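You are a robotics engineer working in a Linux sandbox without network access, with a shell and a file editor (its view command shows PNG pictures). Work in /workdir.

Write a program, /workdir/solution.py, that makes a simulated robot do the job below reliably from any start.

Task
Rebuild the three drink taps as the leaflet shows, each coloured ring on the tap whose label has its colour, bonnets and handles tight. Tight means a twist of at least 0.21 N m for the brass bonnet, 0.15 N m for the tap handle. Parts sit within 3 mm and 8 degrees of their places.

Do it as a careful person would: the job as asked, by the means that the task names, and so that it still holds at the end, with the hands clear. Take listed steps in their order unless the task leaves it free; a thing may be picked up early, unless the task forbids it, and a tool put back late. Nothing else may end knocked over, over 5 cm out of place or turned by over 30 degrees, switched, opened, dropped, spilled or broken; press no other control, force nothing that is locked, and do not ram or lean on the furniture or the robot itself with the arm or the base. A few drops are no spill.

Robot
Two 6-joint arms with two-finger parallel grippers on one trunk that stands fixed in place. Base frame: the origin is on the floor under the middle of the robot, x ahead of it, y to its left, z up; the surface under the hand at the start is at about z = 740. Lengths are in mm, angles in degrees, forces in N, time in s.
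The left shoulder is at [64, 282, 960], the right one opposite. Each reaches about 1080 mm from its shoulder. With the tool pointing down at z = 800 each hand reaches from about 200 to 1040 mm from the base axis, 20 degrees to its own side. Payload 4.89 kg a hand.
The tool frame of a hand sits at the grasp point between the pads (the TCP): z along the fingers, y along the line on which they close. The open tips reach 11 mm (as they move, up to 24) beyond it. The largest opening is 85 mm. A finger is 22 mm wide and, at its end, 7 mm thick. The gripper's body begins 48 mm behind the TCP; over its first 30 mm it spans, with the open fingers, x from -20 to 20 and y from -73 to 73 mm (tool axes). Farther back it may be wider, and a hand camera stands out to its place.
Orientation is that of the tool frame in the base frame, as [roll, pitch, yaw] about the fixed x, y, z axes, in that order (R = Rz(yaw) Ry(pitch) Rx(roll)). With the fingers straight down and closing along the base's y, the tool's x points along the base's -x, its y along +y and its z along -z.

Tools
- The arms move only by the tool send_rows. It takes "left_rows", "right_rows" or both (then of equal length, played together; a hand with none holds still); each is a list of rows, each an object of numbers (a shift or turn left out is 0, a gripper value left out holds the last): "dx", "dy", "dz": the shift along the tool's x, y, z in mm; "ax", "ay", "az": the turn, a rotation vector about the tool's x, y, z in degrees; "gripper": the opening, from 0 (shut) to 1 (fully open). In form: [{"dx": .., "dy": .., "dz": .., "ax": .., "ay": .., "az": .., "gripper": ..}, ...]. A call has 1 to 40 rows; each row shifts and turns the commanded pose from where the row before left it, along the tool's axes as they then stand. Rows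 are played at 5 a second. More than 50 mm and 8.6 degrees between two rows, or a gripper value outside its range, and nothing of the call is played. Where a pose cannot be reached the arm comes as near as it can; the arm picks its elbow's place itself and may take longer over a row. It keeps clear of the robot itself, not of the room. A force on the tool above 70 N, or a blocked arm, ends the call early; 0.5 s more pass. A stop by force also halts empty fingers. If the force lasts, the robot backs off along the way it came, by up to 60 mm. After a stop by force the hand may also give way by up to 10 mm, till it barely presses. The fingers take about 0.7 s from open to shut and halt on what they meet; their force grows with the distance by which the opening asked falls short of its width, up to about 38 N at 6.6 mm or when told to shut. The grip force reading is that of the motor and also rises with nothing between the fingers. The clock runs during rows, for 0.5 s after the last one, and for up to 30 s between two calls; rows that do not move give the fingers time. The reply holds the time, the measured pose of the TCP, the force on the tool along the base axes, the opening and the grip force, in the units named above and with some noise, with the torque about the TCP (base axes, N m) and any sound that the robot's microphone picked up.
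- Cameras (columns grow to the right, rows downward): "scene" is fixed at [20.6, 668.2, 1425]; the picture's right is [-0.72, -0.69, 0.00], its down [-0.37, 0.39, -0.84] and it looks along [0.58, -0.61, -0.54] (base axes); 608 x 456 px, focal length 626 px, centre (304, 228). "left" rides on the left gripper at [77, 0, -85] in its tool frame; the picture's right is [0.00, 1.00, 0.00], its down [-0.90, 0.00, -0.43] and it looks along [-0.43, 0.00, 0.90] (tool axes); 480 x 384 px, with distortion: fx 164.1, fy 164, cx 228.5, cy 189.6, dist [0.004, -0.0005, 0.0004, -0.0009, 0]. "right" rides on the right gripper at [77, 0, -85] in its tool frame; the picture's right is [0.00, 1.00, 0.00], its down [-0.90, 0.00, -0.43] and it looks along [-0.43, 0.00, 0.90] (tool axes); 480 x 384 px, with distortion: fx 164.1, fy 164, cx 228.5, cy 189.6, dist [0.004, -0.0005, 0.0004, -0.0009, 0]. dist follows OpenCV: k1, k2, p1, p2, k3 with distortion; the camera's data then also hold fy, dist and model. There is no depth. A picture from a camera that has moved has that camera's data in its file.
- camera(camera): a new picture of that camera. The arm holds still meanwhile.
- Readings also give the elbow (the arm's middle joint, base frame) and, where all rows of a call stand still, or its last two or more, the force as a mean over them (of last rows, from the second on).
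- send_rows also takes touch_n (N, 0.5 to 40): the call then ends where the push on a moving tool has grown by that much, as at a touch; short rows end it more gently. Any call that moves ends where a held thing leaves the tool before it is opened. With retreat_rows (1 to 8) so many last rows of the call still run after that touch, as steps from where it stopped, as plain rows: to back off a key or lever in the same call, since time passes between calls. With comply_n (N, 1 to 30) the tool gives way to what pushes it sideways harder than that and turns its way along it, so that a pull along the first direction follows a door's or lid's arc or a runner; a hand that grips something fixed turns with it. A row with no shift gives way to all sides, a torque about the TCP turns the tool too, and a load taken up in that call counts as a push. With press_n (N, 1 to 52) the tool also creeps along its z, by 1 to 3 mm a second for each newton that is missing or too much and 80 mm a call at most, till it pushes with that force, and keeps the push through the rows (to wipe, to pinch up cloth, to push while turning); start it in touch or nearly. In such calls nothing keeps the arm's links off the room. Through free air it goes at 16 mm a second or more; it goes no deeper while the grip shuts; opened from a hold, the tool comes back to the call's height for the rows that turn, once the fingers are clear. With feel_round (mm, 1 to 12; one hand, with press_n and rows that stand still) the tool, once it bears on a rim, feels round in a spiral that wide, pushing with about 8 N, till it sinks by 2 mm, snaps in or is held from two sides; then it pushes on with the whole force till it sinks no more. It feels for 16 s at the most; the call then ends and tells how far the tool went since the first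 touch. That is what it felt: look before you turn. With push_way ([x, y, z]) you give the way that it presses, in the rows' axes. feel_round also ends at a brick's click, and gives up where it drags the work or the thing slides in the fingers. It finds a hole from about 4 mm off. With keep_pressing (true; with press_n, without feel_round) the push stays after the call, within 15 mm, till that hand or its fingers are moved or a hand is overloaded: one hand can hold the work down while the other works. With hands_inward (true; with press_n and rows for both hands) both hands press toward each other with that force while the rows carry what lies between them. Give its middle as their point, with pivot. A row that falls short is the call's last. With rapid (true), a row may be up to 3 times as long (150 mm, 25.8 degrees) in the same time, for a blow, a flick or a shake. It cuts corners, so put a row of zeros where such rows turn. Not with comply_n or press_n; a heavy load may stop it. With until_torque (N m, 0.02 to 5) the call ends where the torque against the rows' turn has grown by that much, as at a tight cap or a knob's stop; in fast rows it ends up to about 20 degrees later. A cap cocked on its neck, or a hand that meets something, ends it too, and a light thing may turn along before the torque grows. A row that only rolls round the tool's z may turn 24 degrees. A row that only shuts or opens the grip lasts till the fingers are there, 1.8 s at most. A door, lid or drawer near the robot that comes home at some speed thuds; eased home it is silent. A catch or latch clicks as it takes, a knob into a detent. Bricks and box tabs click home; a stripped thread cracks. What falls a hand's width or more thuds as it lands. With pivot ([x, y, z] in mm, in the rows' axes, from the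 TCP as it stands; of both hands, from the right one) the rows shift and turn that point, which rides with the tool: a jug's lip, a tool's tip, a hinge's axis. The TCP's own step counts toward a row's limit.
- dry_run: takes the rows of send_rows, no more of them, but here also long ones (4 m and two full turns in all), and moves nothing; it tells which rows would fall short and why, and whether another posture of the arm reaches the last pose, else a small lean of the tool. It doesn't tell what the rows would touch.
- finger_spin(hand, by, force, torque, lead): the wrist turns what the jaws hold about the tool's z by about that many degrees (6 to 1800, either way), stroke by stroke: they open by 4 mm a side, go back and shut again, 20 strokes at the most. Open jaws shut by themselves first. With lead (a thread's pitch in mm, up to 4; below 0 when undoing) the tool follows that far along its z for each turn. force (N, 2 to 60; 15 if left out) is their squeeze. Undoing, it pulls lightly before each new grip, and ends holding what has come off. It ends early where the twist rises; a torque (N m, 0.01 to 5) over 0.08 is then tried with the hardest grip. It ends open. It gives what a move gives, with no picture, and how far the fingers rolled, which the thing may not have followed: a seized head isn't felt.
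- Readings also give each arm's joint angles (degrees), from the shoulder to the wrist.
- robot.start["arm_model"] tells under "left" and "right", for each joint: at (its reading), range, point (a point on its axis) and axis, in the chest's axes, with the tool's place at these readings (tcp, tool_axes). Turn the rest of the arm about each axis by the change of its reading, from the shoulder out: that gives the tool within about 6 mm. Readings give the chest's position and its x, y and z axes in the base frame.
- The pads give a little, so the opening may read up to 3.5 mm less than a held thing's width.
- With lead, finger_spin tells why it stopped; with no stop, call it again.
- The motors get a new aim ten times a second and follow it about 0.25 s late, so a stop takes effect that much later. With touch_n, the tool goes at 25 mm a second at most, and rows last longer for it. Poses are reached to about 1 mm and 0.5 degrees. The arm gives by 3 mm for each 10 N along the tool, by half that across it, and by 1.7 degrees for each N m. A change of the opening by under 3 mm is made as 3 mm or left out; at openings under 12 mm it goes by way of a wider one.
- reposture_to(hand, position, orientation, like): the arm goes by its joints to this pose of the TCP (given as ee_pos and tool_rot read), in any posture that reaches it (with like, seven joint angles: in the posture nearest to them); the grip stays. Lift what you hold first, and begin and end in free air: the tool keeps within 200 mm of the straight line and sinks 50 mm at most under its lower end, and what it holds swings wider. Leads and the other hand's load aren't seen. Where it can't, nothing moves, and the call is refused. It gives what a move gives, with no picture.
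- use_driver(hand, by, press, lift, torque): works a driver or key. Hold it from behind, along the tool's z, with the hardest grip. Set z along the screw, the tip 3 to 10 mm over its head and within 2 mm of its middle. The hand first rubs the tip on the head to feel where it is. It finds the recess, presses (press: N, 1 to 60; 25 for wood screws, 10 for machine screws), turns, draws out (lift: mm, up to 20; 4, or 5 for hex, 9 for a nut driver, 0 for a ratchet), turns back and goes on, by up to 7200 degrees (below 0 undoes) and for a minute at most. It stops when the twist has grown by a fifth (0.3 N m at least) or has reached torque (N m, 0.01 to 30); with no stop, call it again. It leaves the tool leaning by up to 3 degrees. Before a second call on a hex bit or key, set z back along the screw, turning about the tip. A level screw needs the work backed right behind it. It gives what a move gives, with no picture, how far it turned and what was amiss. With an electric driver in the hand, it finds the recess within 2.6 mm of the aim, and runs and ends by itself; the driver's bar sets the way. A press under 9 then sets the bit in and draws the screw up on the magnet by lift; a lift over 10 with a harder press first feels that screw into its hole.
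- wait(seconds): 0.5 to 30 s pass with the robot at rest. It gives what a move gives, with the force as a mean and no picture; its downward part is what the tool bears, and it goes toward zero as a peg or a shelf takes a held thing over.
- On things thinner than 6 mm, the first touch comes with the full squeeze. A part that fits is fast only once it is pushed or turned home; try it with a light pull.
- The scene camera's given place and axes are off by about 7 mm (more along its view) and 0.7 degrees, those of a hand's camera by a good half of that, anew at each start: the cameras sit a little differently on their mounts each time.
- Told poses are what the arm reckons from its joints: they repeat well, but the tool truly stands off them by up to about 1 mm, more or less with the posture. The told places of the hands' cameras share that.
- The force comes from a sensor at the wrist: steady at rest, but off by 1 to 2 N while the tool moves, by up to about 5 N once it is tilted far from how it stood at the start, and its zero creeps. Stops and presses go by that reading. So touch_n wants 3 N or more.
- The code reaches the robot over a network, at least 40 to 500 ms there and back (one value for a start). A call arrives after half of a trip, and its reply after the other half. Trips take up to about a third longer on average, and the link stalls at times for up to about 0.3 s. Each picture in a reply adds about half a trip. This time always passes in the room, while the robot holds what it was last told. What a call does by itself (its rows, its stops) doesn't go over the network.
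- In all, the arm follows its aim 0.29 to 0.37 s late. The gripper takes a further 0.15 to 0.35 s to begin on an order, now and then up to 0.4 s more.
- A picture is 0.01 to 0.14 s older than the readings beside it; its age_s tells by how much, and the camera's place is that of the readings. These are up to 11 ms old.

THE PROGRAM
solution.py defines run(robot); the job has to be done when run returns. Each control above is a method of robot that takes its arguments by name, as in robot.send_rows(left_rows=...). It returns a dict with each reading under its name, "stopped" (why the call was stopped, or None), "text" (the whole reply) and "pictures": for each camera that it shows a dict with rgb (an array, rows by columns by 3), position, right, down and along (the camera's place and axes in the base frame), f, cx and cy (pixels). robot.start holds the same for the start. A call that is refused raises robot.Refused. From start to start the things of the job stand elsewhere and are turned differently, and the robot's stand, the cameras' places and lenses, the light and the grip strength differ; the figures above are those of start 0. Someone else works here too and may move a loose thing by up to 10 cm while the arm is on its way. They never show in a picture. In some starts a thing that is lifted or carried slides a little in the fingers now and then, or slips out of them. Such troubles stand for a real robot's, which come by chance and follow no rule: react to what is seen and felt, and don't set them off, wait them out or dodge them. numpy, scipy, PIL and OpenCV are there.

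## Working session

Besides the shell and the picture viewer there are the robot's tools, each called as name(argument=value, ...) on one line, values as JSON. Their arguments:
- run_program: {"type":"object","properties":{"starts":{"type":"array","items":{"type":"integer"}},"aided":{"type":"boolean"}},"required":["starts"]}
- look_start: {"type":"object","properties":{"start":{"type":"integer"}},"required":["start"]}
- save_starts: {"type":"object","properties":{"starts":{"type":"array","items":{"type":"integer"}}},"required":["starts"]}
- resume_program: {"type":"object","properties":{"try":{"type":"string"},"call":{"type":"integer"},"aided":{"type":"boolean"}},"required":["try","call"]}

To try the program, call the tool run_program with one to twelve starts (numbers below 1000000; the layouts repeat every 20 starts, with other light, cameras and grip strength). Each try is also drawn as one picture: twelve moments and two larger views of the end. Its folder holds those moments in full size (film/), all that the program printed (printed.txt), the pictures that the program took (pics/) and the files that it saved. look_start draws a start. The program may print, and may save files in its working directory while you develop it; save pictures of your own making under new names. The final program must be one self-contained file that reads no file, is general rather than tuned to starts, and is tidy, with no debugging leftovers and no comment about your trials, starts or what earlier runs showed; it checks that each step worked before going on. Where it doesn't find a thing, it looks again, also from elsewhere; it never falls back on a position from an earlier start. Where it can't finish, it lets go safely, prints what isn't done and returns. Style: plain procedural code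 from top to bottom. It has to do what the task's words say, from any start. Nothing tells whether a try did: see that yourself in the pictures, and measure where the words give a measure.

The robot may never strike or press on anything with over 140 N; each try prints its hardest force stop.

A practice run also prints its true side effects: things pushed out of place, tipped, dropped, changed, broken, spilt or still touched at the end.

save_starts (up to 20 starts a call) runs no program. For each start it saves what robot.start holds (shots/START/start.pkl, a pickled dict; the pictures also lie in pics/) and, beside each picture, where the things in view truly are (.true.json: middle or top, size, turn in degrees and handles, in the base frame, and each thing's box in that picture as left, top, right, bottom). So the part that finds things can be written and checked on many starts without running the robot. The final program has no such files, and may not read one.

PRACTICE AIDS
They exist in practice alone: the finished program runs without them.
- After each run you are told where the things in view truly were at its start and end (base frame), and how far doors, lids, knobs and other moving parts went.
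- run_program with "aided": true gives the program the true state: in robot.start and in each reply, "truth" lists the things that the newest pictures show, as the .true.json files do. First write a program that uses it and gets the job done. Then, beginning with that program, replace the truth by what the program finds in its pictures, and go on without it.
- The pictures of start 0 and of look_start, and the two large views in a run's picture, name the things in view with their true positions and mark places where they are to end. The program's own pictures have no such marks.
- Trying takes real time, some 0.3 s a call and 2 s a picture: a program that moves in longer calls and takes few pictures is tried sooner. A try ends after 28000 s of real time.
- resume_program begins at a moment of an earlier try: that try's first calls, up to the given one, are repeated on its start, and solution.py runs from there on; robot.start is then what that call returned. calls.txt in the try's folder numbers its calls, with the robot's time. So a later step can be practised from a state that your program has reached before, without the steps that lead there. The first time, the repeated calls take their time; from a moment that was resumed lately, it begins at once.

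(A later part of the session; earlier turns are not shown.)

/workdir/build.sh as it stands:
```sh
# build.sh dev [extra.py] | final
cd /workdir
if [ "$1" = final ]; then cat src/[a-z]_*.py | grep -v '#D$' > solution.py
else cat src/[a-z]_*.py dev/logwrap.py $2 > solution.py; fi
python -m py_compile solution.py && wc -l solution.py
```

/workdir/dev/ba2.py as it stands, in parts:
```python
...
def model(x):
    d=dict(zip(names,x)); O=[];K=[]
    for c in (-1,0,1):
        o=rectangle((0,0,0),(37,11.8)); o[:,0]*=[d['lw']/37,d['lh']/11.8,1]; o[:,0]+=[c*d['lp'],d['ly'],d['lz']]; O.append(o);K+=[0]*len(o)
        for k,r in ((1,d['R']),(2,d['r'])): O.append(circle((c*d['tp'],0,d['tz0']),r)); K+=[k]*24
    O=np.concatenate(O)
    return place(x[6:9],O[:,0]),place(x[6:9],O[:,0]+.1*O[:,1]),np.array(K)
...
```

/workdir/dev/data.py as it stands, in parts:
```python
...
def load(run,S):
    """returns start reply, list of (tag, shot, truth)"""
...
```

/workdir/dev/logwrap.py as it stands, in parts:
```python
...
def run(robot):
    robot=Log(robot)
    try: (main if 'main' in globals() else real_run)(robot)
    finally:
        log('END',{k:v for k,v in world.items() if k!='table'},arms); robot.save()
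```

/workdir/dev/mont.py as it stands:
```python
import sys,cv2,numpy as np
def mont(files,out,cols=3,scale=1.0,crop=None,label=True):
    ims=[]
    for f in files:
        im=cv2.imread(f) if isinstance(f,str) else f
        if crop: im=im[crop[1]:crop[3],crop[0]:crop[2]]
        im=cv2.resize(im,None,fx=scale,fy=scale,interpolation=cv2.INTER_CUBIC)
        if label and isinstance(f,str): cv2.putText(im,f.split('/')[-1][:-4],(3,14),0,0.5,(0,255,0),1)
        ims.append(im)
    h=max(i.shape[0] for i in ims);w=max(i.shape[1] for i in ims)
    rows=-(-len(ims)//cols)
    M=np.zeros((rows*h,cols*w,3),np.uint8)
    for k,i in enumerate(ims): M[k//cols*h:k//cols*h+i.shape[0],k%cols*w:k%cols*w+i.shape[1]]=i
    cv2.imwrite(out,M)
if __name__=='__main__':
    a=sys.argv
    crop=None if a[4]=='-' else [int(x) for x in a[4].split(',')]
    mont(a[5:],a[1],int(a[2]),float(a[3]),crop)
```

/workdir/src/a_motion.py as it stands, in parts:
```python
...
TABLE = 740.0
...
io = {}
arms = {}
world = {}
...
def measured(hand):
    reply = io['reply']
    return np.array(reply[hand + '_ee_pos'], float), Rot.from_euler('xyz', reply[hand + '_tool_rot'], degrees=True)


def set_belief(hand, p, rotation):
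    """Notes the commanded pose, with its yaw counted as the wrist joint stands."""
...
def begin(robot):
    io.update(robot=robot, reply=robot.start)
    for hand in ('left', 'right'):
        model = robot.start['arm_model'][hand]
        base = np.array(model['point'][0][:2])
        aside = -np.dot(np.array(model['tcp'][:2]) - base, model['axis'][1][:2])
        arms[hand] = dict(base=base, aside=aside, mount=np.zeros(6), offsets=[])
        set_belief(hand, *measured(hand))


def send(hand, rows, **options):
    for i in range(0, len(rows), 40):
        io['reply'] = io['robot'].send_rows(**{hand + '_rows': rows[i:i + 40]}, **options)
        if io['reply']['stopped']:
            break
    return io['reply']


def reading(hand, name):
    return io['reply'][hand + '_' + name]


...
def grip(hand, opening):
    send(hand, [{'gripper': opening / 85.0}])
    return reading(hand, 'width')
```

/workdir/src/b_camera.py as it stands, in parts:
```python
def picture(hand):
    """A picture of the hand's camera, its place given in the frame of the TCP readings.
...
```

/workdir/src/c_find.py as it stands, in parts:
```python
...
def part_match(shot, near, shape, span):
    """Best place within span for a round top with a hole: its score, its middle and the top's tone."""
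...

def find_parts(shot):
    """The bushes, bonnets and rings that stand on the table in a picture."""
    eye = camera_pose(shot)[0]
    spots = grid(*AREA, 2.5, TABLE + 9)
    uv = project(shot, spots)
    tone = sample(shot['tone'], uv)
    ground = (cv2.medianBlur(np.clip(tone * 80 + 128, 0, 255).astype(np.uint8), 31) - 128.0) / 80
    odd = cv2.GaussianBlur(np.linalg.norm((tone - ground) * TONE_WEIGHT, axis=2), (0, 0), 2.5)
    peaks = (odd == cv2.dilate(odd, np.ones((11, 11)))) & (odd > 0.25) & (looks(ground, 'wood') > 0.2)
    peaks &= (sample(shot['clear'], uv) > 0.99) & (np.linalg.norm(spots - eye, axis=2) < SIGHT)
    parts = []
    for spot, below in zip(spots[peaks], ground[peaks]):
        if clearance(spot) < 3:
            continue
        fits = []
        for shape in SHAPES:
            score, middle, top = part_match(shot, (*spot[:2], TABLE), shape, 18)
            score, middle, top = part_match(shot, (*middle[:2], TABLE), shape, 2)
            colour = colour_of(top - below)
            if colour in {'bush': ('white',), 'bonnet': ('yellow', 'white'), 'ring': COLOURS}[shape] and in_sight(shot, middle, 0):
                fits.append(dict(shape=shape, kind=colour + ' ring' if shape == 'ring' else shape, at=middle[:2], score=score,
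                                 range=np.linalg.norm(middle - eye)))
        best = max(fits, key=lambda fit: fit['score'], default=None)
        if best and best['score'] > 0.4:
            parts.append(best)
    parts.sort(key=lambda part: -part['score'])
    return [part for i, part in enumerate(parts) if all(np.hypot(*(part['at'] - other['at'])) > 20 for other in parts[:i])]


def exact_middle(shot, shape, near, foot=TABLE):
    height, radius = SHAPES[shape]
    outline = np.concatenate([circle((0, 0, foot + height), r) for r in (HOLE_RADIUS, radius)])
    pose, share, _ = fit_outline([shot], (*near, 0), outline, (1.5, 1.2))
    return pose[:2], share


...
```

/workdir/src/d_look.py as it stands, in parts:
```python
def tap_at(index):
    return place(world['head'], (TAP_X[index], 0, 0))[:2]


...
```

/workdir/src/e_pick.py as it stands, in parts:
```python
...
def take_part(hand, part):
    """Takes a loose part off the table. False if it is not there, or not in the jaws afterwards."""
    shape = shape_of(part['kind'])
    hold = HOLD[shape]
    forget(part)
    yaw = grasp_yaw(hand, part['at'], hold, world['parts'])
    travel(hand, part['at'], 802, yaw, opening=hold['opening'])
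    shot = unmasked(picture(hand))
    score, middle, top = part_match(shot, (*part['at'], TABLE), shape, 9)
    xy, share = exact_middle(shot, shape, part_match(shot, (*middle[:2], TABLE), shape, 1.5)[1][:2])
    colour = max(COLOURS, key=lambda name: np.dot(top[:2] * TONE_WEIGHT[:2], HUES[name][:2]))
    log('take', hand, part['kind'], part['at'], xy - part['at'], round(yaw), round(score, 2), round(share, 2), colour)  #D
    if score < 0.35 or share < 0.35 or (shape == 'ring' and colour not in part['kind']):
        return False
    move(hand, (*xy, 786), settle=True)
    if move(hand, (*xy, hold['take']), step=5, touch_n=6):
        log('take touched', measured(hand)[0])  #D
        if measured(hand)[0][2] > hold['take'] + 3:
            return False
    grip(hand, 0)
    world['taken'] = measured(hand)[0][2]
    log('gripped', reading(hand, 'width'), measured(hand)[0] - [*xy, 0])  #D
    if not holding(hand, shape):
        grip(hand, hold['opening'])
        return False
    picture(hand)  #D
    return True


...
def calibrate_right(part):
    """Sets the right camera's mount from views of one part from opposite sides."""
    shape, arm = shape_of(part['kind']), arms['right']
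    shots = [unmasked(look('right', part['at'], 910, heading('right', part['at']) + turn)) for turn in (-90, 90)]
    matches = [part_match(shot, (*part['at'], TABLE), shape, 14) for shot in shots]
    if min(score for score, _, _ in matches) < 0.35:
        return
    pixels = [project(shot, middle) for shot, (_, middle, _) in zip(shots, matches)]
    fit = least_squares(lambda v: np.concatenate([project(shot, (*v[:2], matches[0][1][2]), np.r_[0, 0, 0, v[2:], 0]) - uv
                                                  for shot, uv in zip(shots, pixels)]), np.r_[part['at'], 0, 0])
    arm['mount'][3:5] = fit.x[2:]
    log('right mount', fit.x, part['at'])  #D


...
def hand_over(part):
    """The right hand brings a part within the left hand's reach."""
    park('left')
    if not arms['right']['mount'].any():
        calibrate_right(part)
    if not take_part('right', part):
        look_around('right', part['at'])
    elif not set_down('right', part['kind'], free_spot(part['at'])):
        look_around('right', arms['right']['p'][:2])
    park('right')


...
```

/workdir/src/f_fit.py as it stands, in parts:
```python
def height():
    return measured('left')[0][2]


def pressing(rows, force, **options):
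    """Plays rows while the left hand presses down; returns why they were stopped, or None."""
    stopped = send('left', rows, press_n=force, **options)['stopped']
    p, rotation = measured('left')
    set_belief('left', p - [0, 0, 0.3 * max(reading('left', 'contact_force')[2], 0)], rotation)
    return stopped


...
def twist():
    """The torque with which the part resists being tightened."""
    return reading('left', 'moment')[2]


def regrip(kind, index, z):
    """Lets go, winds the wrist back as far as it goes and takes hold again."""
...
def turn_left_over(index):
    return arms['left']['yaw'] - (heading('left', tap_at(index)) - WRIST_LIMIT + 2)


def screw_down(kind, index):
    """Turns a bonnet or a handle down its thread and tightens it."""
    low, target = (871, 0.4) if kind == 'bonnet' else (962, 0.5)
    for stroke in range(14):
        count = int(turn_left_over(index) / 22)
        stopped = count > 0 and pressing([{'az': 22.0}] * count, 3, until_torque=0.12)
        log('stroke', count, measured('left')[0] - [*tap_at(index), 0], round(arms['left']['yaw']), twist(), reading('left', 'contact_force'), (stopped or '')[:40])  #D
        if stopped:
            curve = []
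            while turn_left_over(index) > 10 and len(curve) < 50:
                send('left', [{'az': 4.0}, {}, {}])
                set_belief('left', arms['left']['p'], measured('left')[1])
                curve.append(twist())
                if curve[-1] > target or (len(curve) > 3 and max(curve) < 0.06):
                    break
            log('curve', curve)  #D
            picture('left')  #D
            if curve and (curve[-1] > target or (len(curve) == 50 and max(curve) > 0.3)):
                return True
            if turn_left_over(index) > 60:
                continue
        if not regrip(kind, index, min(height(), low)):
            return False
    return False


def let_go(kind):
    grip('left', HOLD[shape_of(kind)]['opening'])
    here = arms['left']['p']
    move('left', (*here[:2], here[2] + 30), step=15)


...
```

```bash
cd /workdir/dev && cat > tr.py <<'EOF'
from data import *
from scipy.spatial.transform import Rotation as Rot
def show(run,since='== handle'):
    log=pickle.load(open(run+'/log.pkl','rb')); on=False; head=None; last=None
    for i,(n,kw,r) in enumerate(log):
        if n=='note':
            if kw[0].startswith(since): on=True
            if kw[0].startswith('=='): last=kw[0]
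            continue
        T=r.get('truth') if n=='camera' else None
        if not T: continue
        for t in T:
            if 'head' in t['name']: head=t
        if not on: continue
        s=''
        for t in T:
            p=Rot.from_euler('z',-head['yaw'],degrees=True).apply(np.array(t['centre'])-head['centre'])+[0,19.3,0]
            if abs(p[1])<8 and t['centre'][2]>840 and ('lever' in t['name'] or 'handle' in t['name']):
                k=round(p[0]/90); y=(t['yaw']-head['yaw']+90)%180-90
                s+=f" {t['name'][4]}{k+1}({p[0]-90*k:.0f},{p[1]:.0f},z{t['foot_top_z'][0]:.0f} y{y:.0f} t{t['tilt']})"
        if s: print(i,last,s)
if __name__=='__main__':
    for r in sys.argv[1:]: print(r); show('/workdir/runs/'+r)
EOF
python tr.py 020_start120 020_start127 | cut -c1-200
```

```text
020_start120
512 == handle 0  l0(-0,-2,z829 y0 t1) l1(-0,-2,z829 y0 t2) l2(0,-0,z829 y0 t1)
516 == handle 0  l0(-0,-2,z829 y0 t1) l1(-0,-2,z829 y0 t2) l2(0,-0,z829 y0 t1)
521 == handle 0  l0(-0,-2,z829 y0 t1) l1(-0,-2,z829 y0 t2) l2(0,-0,z829 y0 t1)
526 == handle 0  l0(-0,-2,z829 y0 t1) l1(-0,-2,z829 y0 t2) l2(0,-0,z829 y0 t1) h0(-0,-1,z901 y-89 t0)
563 == handle 0  l0(-0,-2,z829 y-5 t0) l1(-0,-2,z829 y0 t2) l2(0,-0,z829 y0 t2) h0(-0,-2,z879 y36 t0)
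572 == handle 0  l0(-0,-2,z829 y-5 t0) l1(-1,-2,z829 y0 t2) l2(0,-0,z829 y0 t2) h0(-0,-2,z879 y31 t0)
577 == handle 0  l0(-0,-2,z829 y-5 t0) l1(-1,-2,z829 y0 t2) l2(0,-0,z829 y0 t2) h0(-0,-2,z879 y31 t0)
581 == handle 1  l0(-0,-2,z829 y-5 t0) l1(-1,-2,z829 y0 t2) l2(0,-0,z829 y0 t2) h0(-0,-2,z879 y31 t0)
586 == handle 1  l0(-0,-2,z829 y-5 t0) l1(-1,-2,z829 y0 t2) l2(0,-0,z829 y0 t2) h0(-0,-2,z879 y31 t0)
591 == handle 1  l0(-0,-2,z829 y-5 t0) l1(-1,-2,z829 y0 t2) l2(0,-0,z829 y0 t2) h0(-0,-2,z879 y31 t0)
596 == handle 1  l0(-0,-2,z829 y-5 t0) l1(-1,-2,z829 y0 t2) l2(0,-0,z829 y0 t2) h0(-0,-2,z879 y31 t0) h1(-0,-2,z901 y-90 t0)
634 == handle 1  l0(-0,-2,z829 y-2 t0) l1(-1,-1,z829 y-4 t0) l2(0,-0,z829 y0 t2) h0(-0,-2,z879 y34 t0) h1(-1,-1,z879 y38 t0)
646 == handle 1  l0(-0,-2,z829 y-2 t0) l1(-1,-1,z829 y-5 t0) l2(0,-0,z829 y0 t2) h0(-0,-2,z879 y34 t0) h1(-1,-1,z879 y29 t0)
651 == handle 1  l0(-0,-2,z829 y-2 t0) l1(-1,-1,z829 y-5 t0) l2(0,-0,z829 y0 t2) h0(-0,-2,z879 y34 t0) h1(-1,-1,z879 y29 t0)
655 == handle 2  l0(-0,-2,z829 y-2 t0) l1(-1,-1,z829 y-5 t0) l2(0,-0,z829 y0 t2) h0(-0,-2,z879 y34 t0) h1(-1,-1,z879 y29 t0)
660 == handle 2  l0(-0,-2,z829 y-2 t0) l1(-1,-1,z829 y-5 t0) l2(0,-0,z829 y0 t2) h0(-0,-2,z879 y34 t0) h1(-1,-1,z879 y29 t0)
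665 == handle 2  l0(-0,-2,z829 y-2 t0) l1(-1,-1,z829 y-5 t0) l2(0,-0,z829 y0 t2) h0(-0,-2,z879 y34 t0) h1(-1,-1,z879 y29 t0)
670 == handle 2  l0(-0,-2,z829 y-2 t0) l1(-1,-1,z829 y-5 t0) l2(0,-0,z829 y0 t2) h0(-0,-2,z879 y34 t0) h1(-1,-1,z879 y29 t0) h2(-1,1,z901 y-89 t0)
707 == handle 2  l0(-0,-2,z829 y-2 t0) l1(-1,-1,z829 y-3 t0) l2(0,-0,z829 y-9 t0) h0(-0,-2,z879 y34 t0) h1(-1,-1,z879 y30 t0) h2(0,-0,z879 y37 t0)
717 == handle 2  l0(-0,-2,z829 y-2 t0) l1(-1,-1,z829 y-3 t0) l2(0,-0,z829 y-9 t0) h0(-0,-2,z879 y34 t0) h1(-1,-1,z879 y30 t0) h2(0,-0,z879 y26 t0)
722 == handle 2  l0(-0,-2,z829 y-2 t0) l1(-1,-1,z829 y-3 t0) l2(0,-0,z829 y-9 t0) h0(-0,-2,z879 y34 t0) h1(-1,-1,z879 y30 t0) h2(0,-0,z879 y26 t0)
020_start127
501 == handle 0  l0(-1,-1,z829 y0 t1) l1(-1,-1,z829 y1 t1) l2(-0,-2,z829 y-1 t2)
505 == handle 0  l0(-1,-1,z829 y0 t1) l1(-1,-1,z829 y1 t1) l2(-0,-2,z829 y-1 t2)
510 == handle 0  l0(-1,-1,z829 y0 t1) l1(-1,-1,z829 y1 t1) l2(-0,-2,z829 y-1 t2)
515 == handle 0  l0(-1,-1,z829 y0 t1) l1(-1,-1,z829 y1 t1) l2(-0,-2,z829 y-1 t2) h0(-1,1,z901 y89 t0)
573 == handle 0  l0(-0,0,z829 y-11 t0) l1(-0,-1,z829 y1 t1) l2(-0,-2,z829 y-1 t2) h0(-0,0,z879 y34 t0)
578 == handle 0  l0(-0,0,z829 y-11 t0) l1(-0,-1,z829 y1 t1) l2(-0,-2,z829 y-1 t2) h0(-0,0,z879 y34 t0)
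582 == handle 1  l0(-0,0,z829 y-11 t0) l1(-0,-1,z829 y1 t1) l2(-0,-2,z829 y-1 t2) h0(-0,0,z879 y34 t0)
587 == handle 1  l0(-0,0,z829 y-11 t0) l1(-0,-1,z829 y1 t1) l2(-0,-2,z829 y-1 t2) h0(-0,0,z879 y34 t0)
592 == handle 1  l0(-0,0,z829 y-11 t0) l1(-0,-1,z829 y1 t1) l2(-0,-2,z829 y-1 t2) h0(-0,0,z879 y34 t0)
597 == handle 1  l0(-0,0,z829 y-11 t0) l1(-0,-1,z829 y1 t1) l2(-0,-2,z829 y-1 t2) h0(-0,0,z879 y34 t0) h1(0,0,z900 y89 t0)
661 == handle 1  l0(-0,0,z829 y-1 t0) l1(-0,-1,z829 y-8 t0) l2(1,-2,z829 y-2 t2) h0(-0,0,z879 y44 t0) h1(-0,-1,z879 y37 t0)
666 == handle 1  l0(-0,0,z829 y-1 t0) l1(-0,-1,z829 y-9 t0) l2(1,-2,z829 y-2 t2) h0(-0,0,z879 y44 t0) h1(-0,-1,z879 y37 t0)
670 == handle 2  l0(-0,0,z829 y-1 t0) l1(-0,-1,z829 y-9 t0) l2(1,-2,z829 y-2 t2) h0(-0,0,z879 y44 t0) h1(-0,-1,z879 y37 t0)
675 == handle 2  l0(-0,0,z829 y-1 t0) l1(-0,-1,z829 y-9 t0) l2(1,-2,z829 y-2 t2) h0(-0,0,z879 y44 t0) h1(-0,-1,z879 y37 t0)
680 == handle 2  l0(-0,0,z829 y-1 t0) l1(-0,-1,z829 y-9 t0) l2(1,-2,z829 y-2 t2) h0(-0,0,z879 y44 t0) h1(-0,-1,z879 y37 t0)
685 == handle 2  l0(-0,0,z829 y-1 t0) l1(-0,-1,z829 y-9 t0) l2(1,-2,z829 y-2 t2) h0(-0,0,z879 y44 t0) h1(-0,-1,z879 y37 t0) h2(0,-1,z900 y-90 t1)
724 == handle 2  l0(0,-1,z829 y0 t0) l1(0,-1,z829 y-3 t0) l2(1,1,z829 y-7 t0) h0(0,-1,z879 y46 t0) h1(0,-1,z879 y42 t0) h2(1,1,z879 y31 t0)
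729 == handle 2  l0(0,-1,z829 y0 t0) l1(0,-1,z829 y-3 t0) l2(1,1,z829 y-7 t0) h0(0,-1,z879 y46 t0) h1(0,-1,z879 y42 t0) h2(1,1,z879 y31 t0)
```

```bash
cd /workdir && cat > dev/x1.py <<'EOF'
def tr(tag):
    picture('left'); T=io['robot'].truth; p=measured('left')[0]
    s=' '.join(f"{t['name'][4]}{t['yaw']:.0f}" for t in T if np.hypot(*(np.array(t['centre'][:2])-p[:2]))<15 and ('lever' in t['name'] or 'handle' in t['name']) or 'head' in t['name'])
    print(tag,round(reading('left','tool_rot')[2]),twist(),s,end=' | ')
def main(robot):
    robot.start['arm_model']=pickle.loads(MODEL); begin(robot); world.update(parts=[],safe=935)
    tr('0')
    for k in range(8): send('left',[{'az':-2.0},{},{}]); tr('b')
    for k in range(4): send('left',[{'az':4.0},{},{}]); tr('f')
    print()
    for k in range(14): send('left',[{'az':4.0},{},{}]); tr('f')
    print()
    for k in range(8): send('left',[{'az':-2.0},{},{}]); tr('b')
    grip('left',48); tr('open')
    for k in range(3): io['reply']=robot.wait(seconds=30); tr('w')
EOF
python - <<'EOF'
import pickle
m=pickle.load(open('/workdir/runs/020_start127/log.pkl','rb'))[0][2]['arm_model']
open('/workdir/dev/model.py','w').write('MODEL='+repr(pickle.dumps(m))+'\n')
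EOF
sh build.sh dev "dev/model.py dev/x1.py"; sed -n 452,460p runs/020_start127/calls.txt
```

```text
960 solution.py
452 920.4 s send_rows
453 922.0 s send_rows
454 923.6 s send_rows
455 925.2 s send_rows
456 926.8 s send_rows
457 927.2 s camera
458 929.0 s send_rows
459 930.4 s send_rows
460 931.7 s send_rows
```

resume_program(try="020_start127", call=456, aided=true)

```text
start 127: the program ran to its end; ended at 1097 s after 77 calls; force stops 0; side effects: none; picture: runs/021_start127/film.png
truly, at the start (base frame, mm): tap head middle [604.0, 56.0, 796.0], turned -72.0 degrees; tap lever middle [535.0, 331.0, 777.0], turned -109.0 degrees; nylon bush middle [673.0, -204.0, 744.0], turned 149.0 degrees; blue ring middle [594.0, -199.0, 747.0], turned 58.0 degrees; tap lever middle [592.0, 311.0, 777.0], turned -109.0 degrees; nylon bush middle [431.0, 48.0, 744.0], turned -125.0 degrees; red ring middle [726.0, -270.0, 747.0], turned -158.0 degrees; tap lever middle [648.0, 292.0, 777.0], turned -109.0 degrees; nylon bush middle [681.0, -149.0, 744.0], turned 110.0 degrees; yellow ring middle [534.0, -276.0, 747.0], turned -178.0 degrees; brass bonnet middle [398.0, -258.0, 750.0], turned 137.0 degrees; tap handle middle [555.0, 388.0, 810.0], turned 71.0 degrees; brass bonnet middle [478.0, -290.0, 750.0], turned 21.0 degrees; tap handle middle [611.0, 368.0, 810.0], turned 71.0 degrees; brass bonnet middle [537.0, -339.0, 750.0], turned -11.0 degrees; tap handle middle [668.0, 348.0, 810.0], turned 71.0 degrees
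truly, at the end (base frame, mm): tap head middle [602.0, 53.0, 796.0], turned -72.0 degrees; blue ring middle [554.0, 131.0, 872.0], turned 70.0 degrees; tap lever middle [582.0, 47.0, 860.0], turned -70.0 degrees; red ring middle [581.0, 47.0, 872.0], turned -136.0 degrees; tap lever middle [611.0, -40.0, 860.0], turned -73.0 degrees; yellow ring middle [611.0, -39.0, 872.0], turned -178.0 degrees; brass bonnet middle [554.0, 132.0, 854.0], turned 143.0 degrees; tap handle middle [554.0, 131.0, 925.0], turned -30.0 degrees; brass bonnet middle [583.0, 47.0, 854.0], turned 69.0 degrees; tap handle middle [611.0, 368.0, 810.0], turned 71.0 degrees; brass bonnet middle [611.0, -39.0, 854.0], turned 7.0 degrees; tap handle middle [668.0, 349.0, 810.0], turned 71.0 degrees; drying rack middle [602.0, 340.0, 758.0], turned -109.0 degrees; tap leaflet middle [871.0, -105.0, 873.0], turned -89.0 degrees
0 20 0.52 h-72 l-83 h-38 | b 21 -0.17 h-72 l-82 h-37 | b 23 -0.04 h-72 l-80 h-35 | b 25 -0.06 h-72 l-78 h-33 | b 27 -0.05 h-72 l-76 h-31 | b 29 -0.03 h-72 l-74 h-29 | b 31 -0.01 h-72 l-72 h-27 | b 33 -0.01 h-72 l-70 h-25 | b 35 -0.03 h-72 l-68 h-23 | f 31 0.03 h-72 l-72 h-27 | f 27 0.03 h-72 l-76 h-31 | f 23 0.13 h-72 l-80 h-35 | f 20 0.51 h-72 l-83 h-38 | 
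f 16 0.57 h-72 l-84 h-42 | f 12 0.48 h-72 l-84 h-42 | f 8 0.52 h-72 l-84 h-42 | f 4 0.49 h-72 l-84 h-43 | f 0 0.51 h-72 l-84 h-43 | f -4 0.53 h-72 l-84 h-44 | f -8 0.51 h-72 l-84 h-44 | f -11 0.49 h-72 l-84 h-45 | f -12 0.34 h-72 l-84 h-45 | f -12 0.25 h-72 l-84 h-45 | f -12 0.26 h-72 l-84 h-45 | f -12 0.26 h-72 l-84 h-45 | f -12 0.28 h-72 l-84 h-45 | f -12 0.36 h-72 l-83 h-45 | 
b -12 -0.34 h-72 l-82 h-44 | b -9 -0.31 h-72 l-81 h-43 | b -8 -0.18 h-72 l-79 h-41 | b -5 -0.09 h-72 l-77 h-39 | b -3 -0.05 h-72 l-75 h-37 | b -1 0.0 h-72 l-73 h-35 | b 1 -0.01 h-72 l-71 h-33 | b 3 0.0 h-72 l-69 h-30 | open 3 0.03 h-72 l-69 h-30 | w 3 0.02 h-72 l-69 h-30 | w 3 0.02 h-72 l-69 h-30 | w 3 0.03 h-72 l-69 h-30 |
```

```bash
cd /workdir && python - <<'EOF'
s=open('src/f_fit.py').read()
i=s.index('def screw_down'); j=s.index('def let_go')
s=s[:i]+'''def nudge(angle):
    """Turns the held part a little; returns the torque with which it then resists."""
    send('left', [{'az': angle}, {}, {}])
    set_belief('left', arms['left']['p'], measured('left')[1])
    return twist()


def tighten(kind, index):
    """Turns on in small steps while the twist grows. True when it is firm, or stays high while the pads slip."""
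    thread, twists = THREAD[kind], []
    while turn_left_over(index) > 8:
        twists.append(nudge(4.0))
        high = sum(value > thread['enough'] for value in twists)
        if high > 10 or (high > 1 and twists[-1] > thread['firm']):
            log('curve', twists)  #D
            return True
        if len(twists) > 3 and max(twists[-4:]) < 0.06:
            break
    log('curve on', twists)  #D
    return False


def screw_down(kind, index):
    """Turns a bonnet or a handle down its thread and tightens it."""
    thread, turned = THREAD[kind], 0.0
    for _ in range(16):
        start, count = arms['left']['yaw'], int(turn_left_over(index) / 22)
        stopped = count > 0 and pressing([{'az': 22.0}] * count, 3, until_torque=0.12)
        log('stroke', count, measured('left')[0] - [*tap_at(index), 0], round(arms['left']['yaw']), twist(), reading('left', 'contact_force'), (stopped or '')[:40])  #D
        tight = stopped and tighten(kind, index)
        turned += start - arms['left']['yaw']
        if tight:
            log('turned', round(turned))  #D
            if kind == 'handle':
                # The lever has twisted in its slot; handle and lever go back as one until it is straight.
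                log('back', nudge(-9.0))  #D
            return True
        if turn_left_over(index) < 60 and not regrip(kind, index, min(height(), thread['hold'])):
            return False
    return False


'''+s[j:]
open('src/f_fit.py','w').write(s)
s=open('src/a_motion.py').read()
s=s.replace('''
io = {}''','''# For each thread: the TCP's height for turning it, the twist that is safely tight and the twist aimed for (N m).
THREAD = {'bonnet': dict(hold=871, enough=0.27, firm=0.38), 'handle': dict(hold=962, enough=0.3, firm=0.5)}

io = {}''')
open('src/a_motion.py','w').write(s)
s=open('src/e_pick.py').read()
s=s.replace('''    matches = [part_match(shot, (*part['at'], TABLE), shape, 14) for shot in shots]
''','''    matches = [locate(shot, (*part['at'], TABLE), shape, 14) for shot in shots]
''').replace('''    score, middle, top = part_match(shot, (*part['at'], TABLE), shape, 9)
    xy, share = exact_middle(shot, shape, part_match(shot, (*middle[:2], TABLE), shape, 1.5)[1][:2])
''','''    score, middle, top = locate(shot, (*part['at'], TABLE), shape, 9)
    xy, share = exact_middle(shot, shape, middle[:2])
''').replace("if not arms['right']['mount'].any():","if 'calibrated' not in arms['right']:").replace('''    arm['mount'][3:5] = fit.x[2:]
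''','''    arm.update(mount=np.r_[0, 0, 0, fit.x[2:], 0], calibrated=True)
''')
open('src/e_pick.py','w').write(s)
s=open('src/c_find.py').read()
s=s.replace('''def find_parts(shot):''','''def locate(shot, near, shape, span):
    middle = part_match(shot, near, shape, span)[1]
    return part_match(shot, (*middle[:2], near[2]), shape, span / 8)


def find_parts(shot):''').replace('''            score, middle, top = part_match(shot, (*spot[:2], TABLE), shape, 18)
            score, middle, top = part_match(shot, (*middle[:2], TABLE), shape, 2)
''','''            score, middle, top = locate(shot, (*spot[:2], TABLE), shape, 18)
''')
open('src/c_find.py','w').write(s)
s=open('dev/logwrap.py').read()
s=s.replace("log('END',{k:v for k,v in world.items() if k!='table'},arms)","log('END')")
open('dev/logwrap.py','w').write(s)
EOF
cat > dev/sum.sh <<'EOF'
for d in /workdir/runs/$1_start*; do echo "# ${d##*_start} $(head -c 200 $d/printed.txt | head -2) felt:$(grep -c felt $d/log.txt) turned:$(grep -o 'turned [0-9]*' $d/log.txt | cut -c8- | tr '\n' ' ') back:$(grep -o 'back .*' $d/log.txt | cut -c6- | tr '\n' ' ')"
grep -E "LOST|SOUND|travel|touched|again|ODD" $d/log.txt | cut -c1-190 | head -${2:-8}; done
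EOF
sh build.sh dev
```

```text
966 solution.py
```

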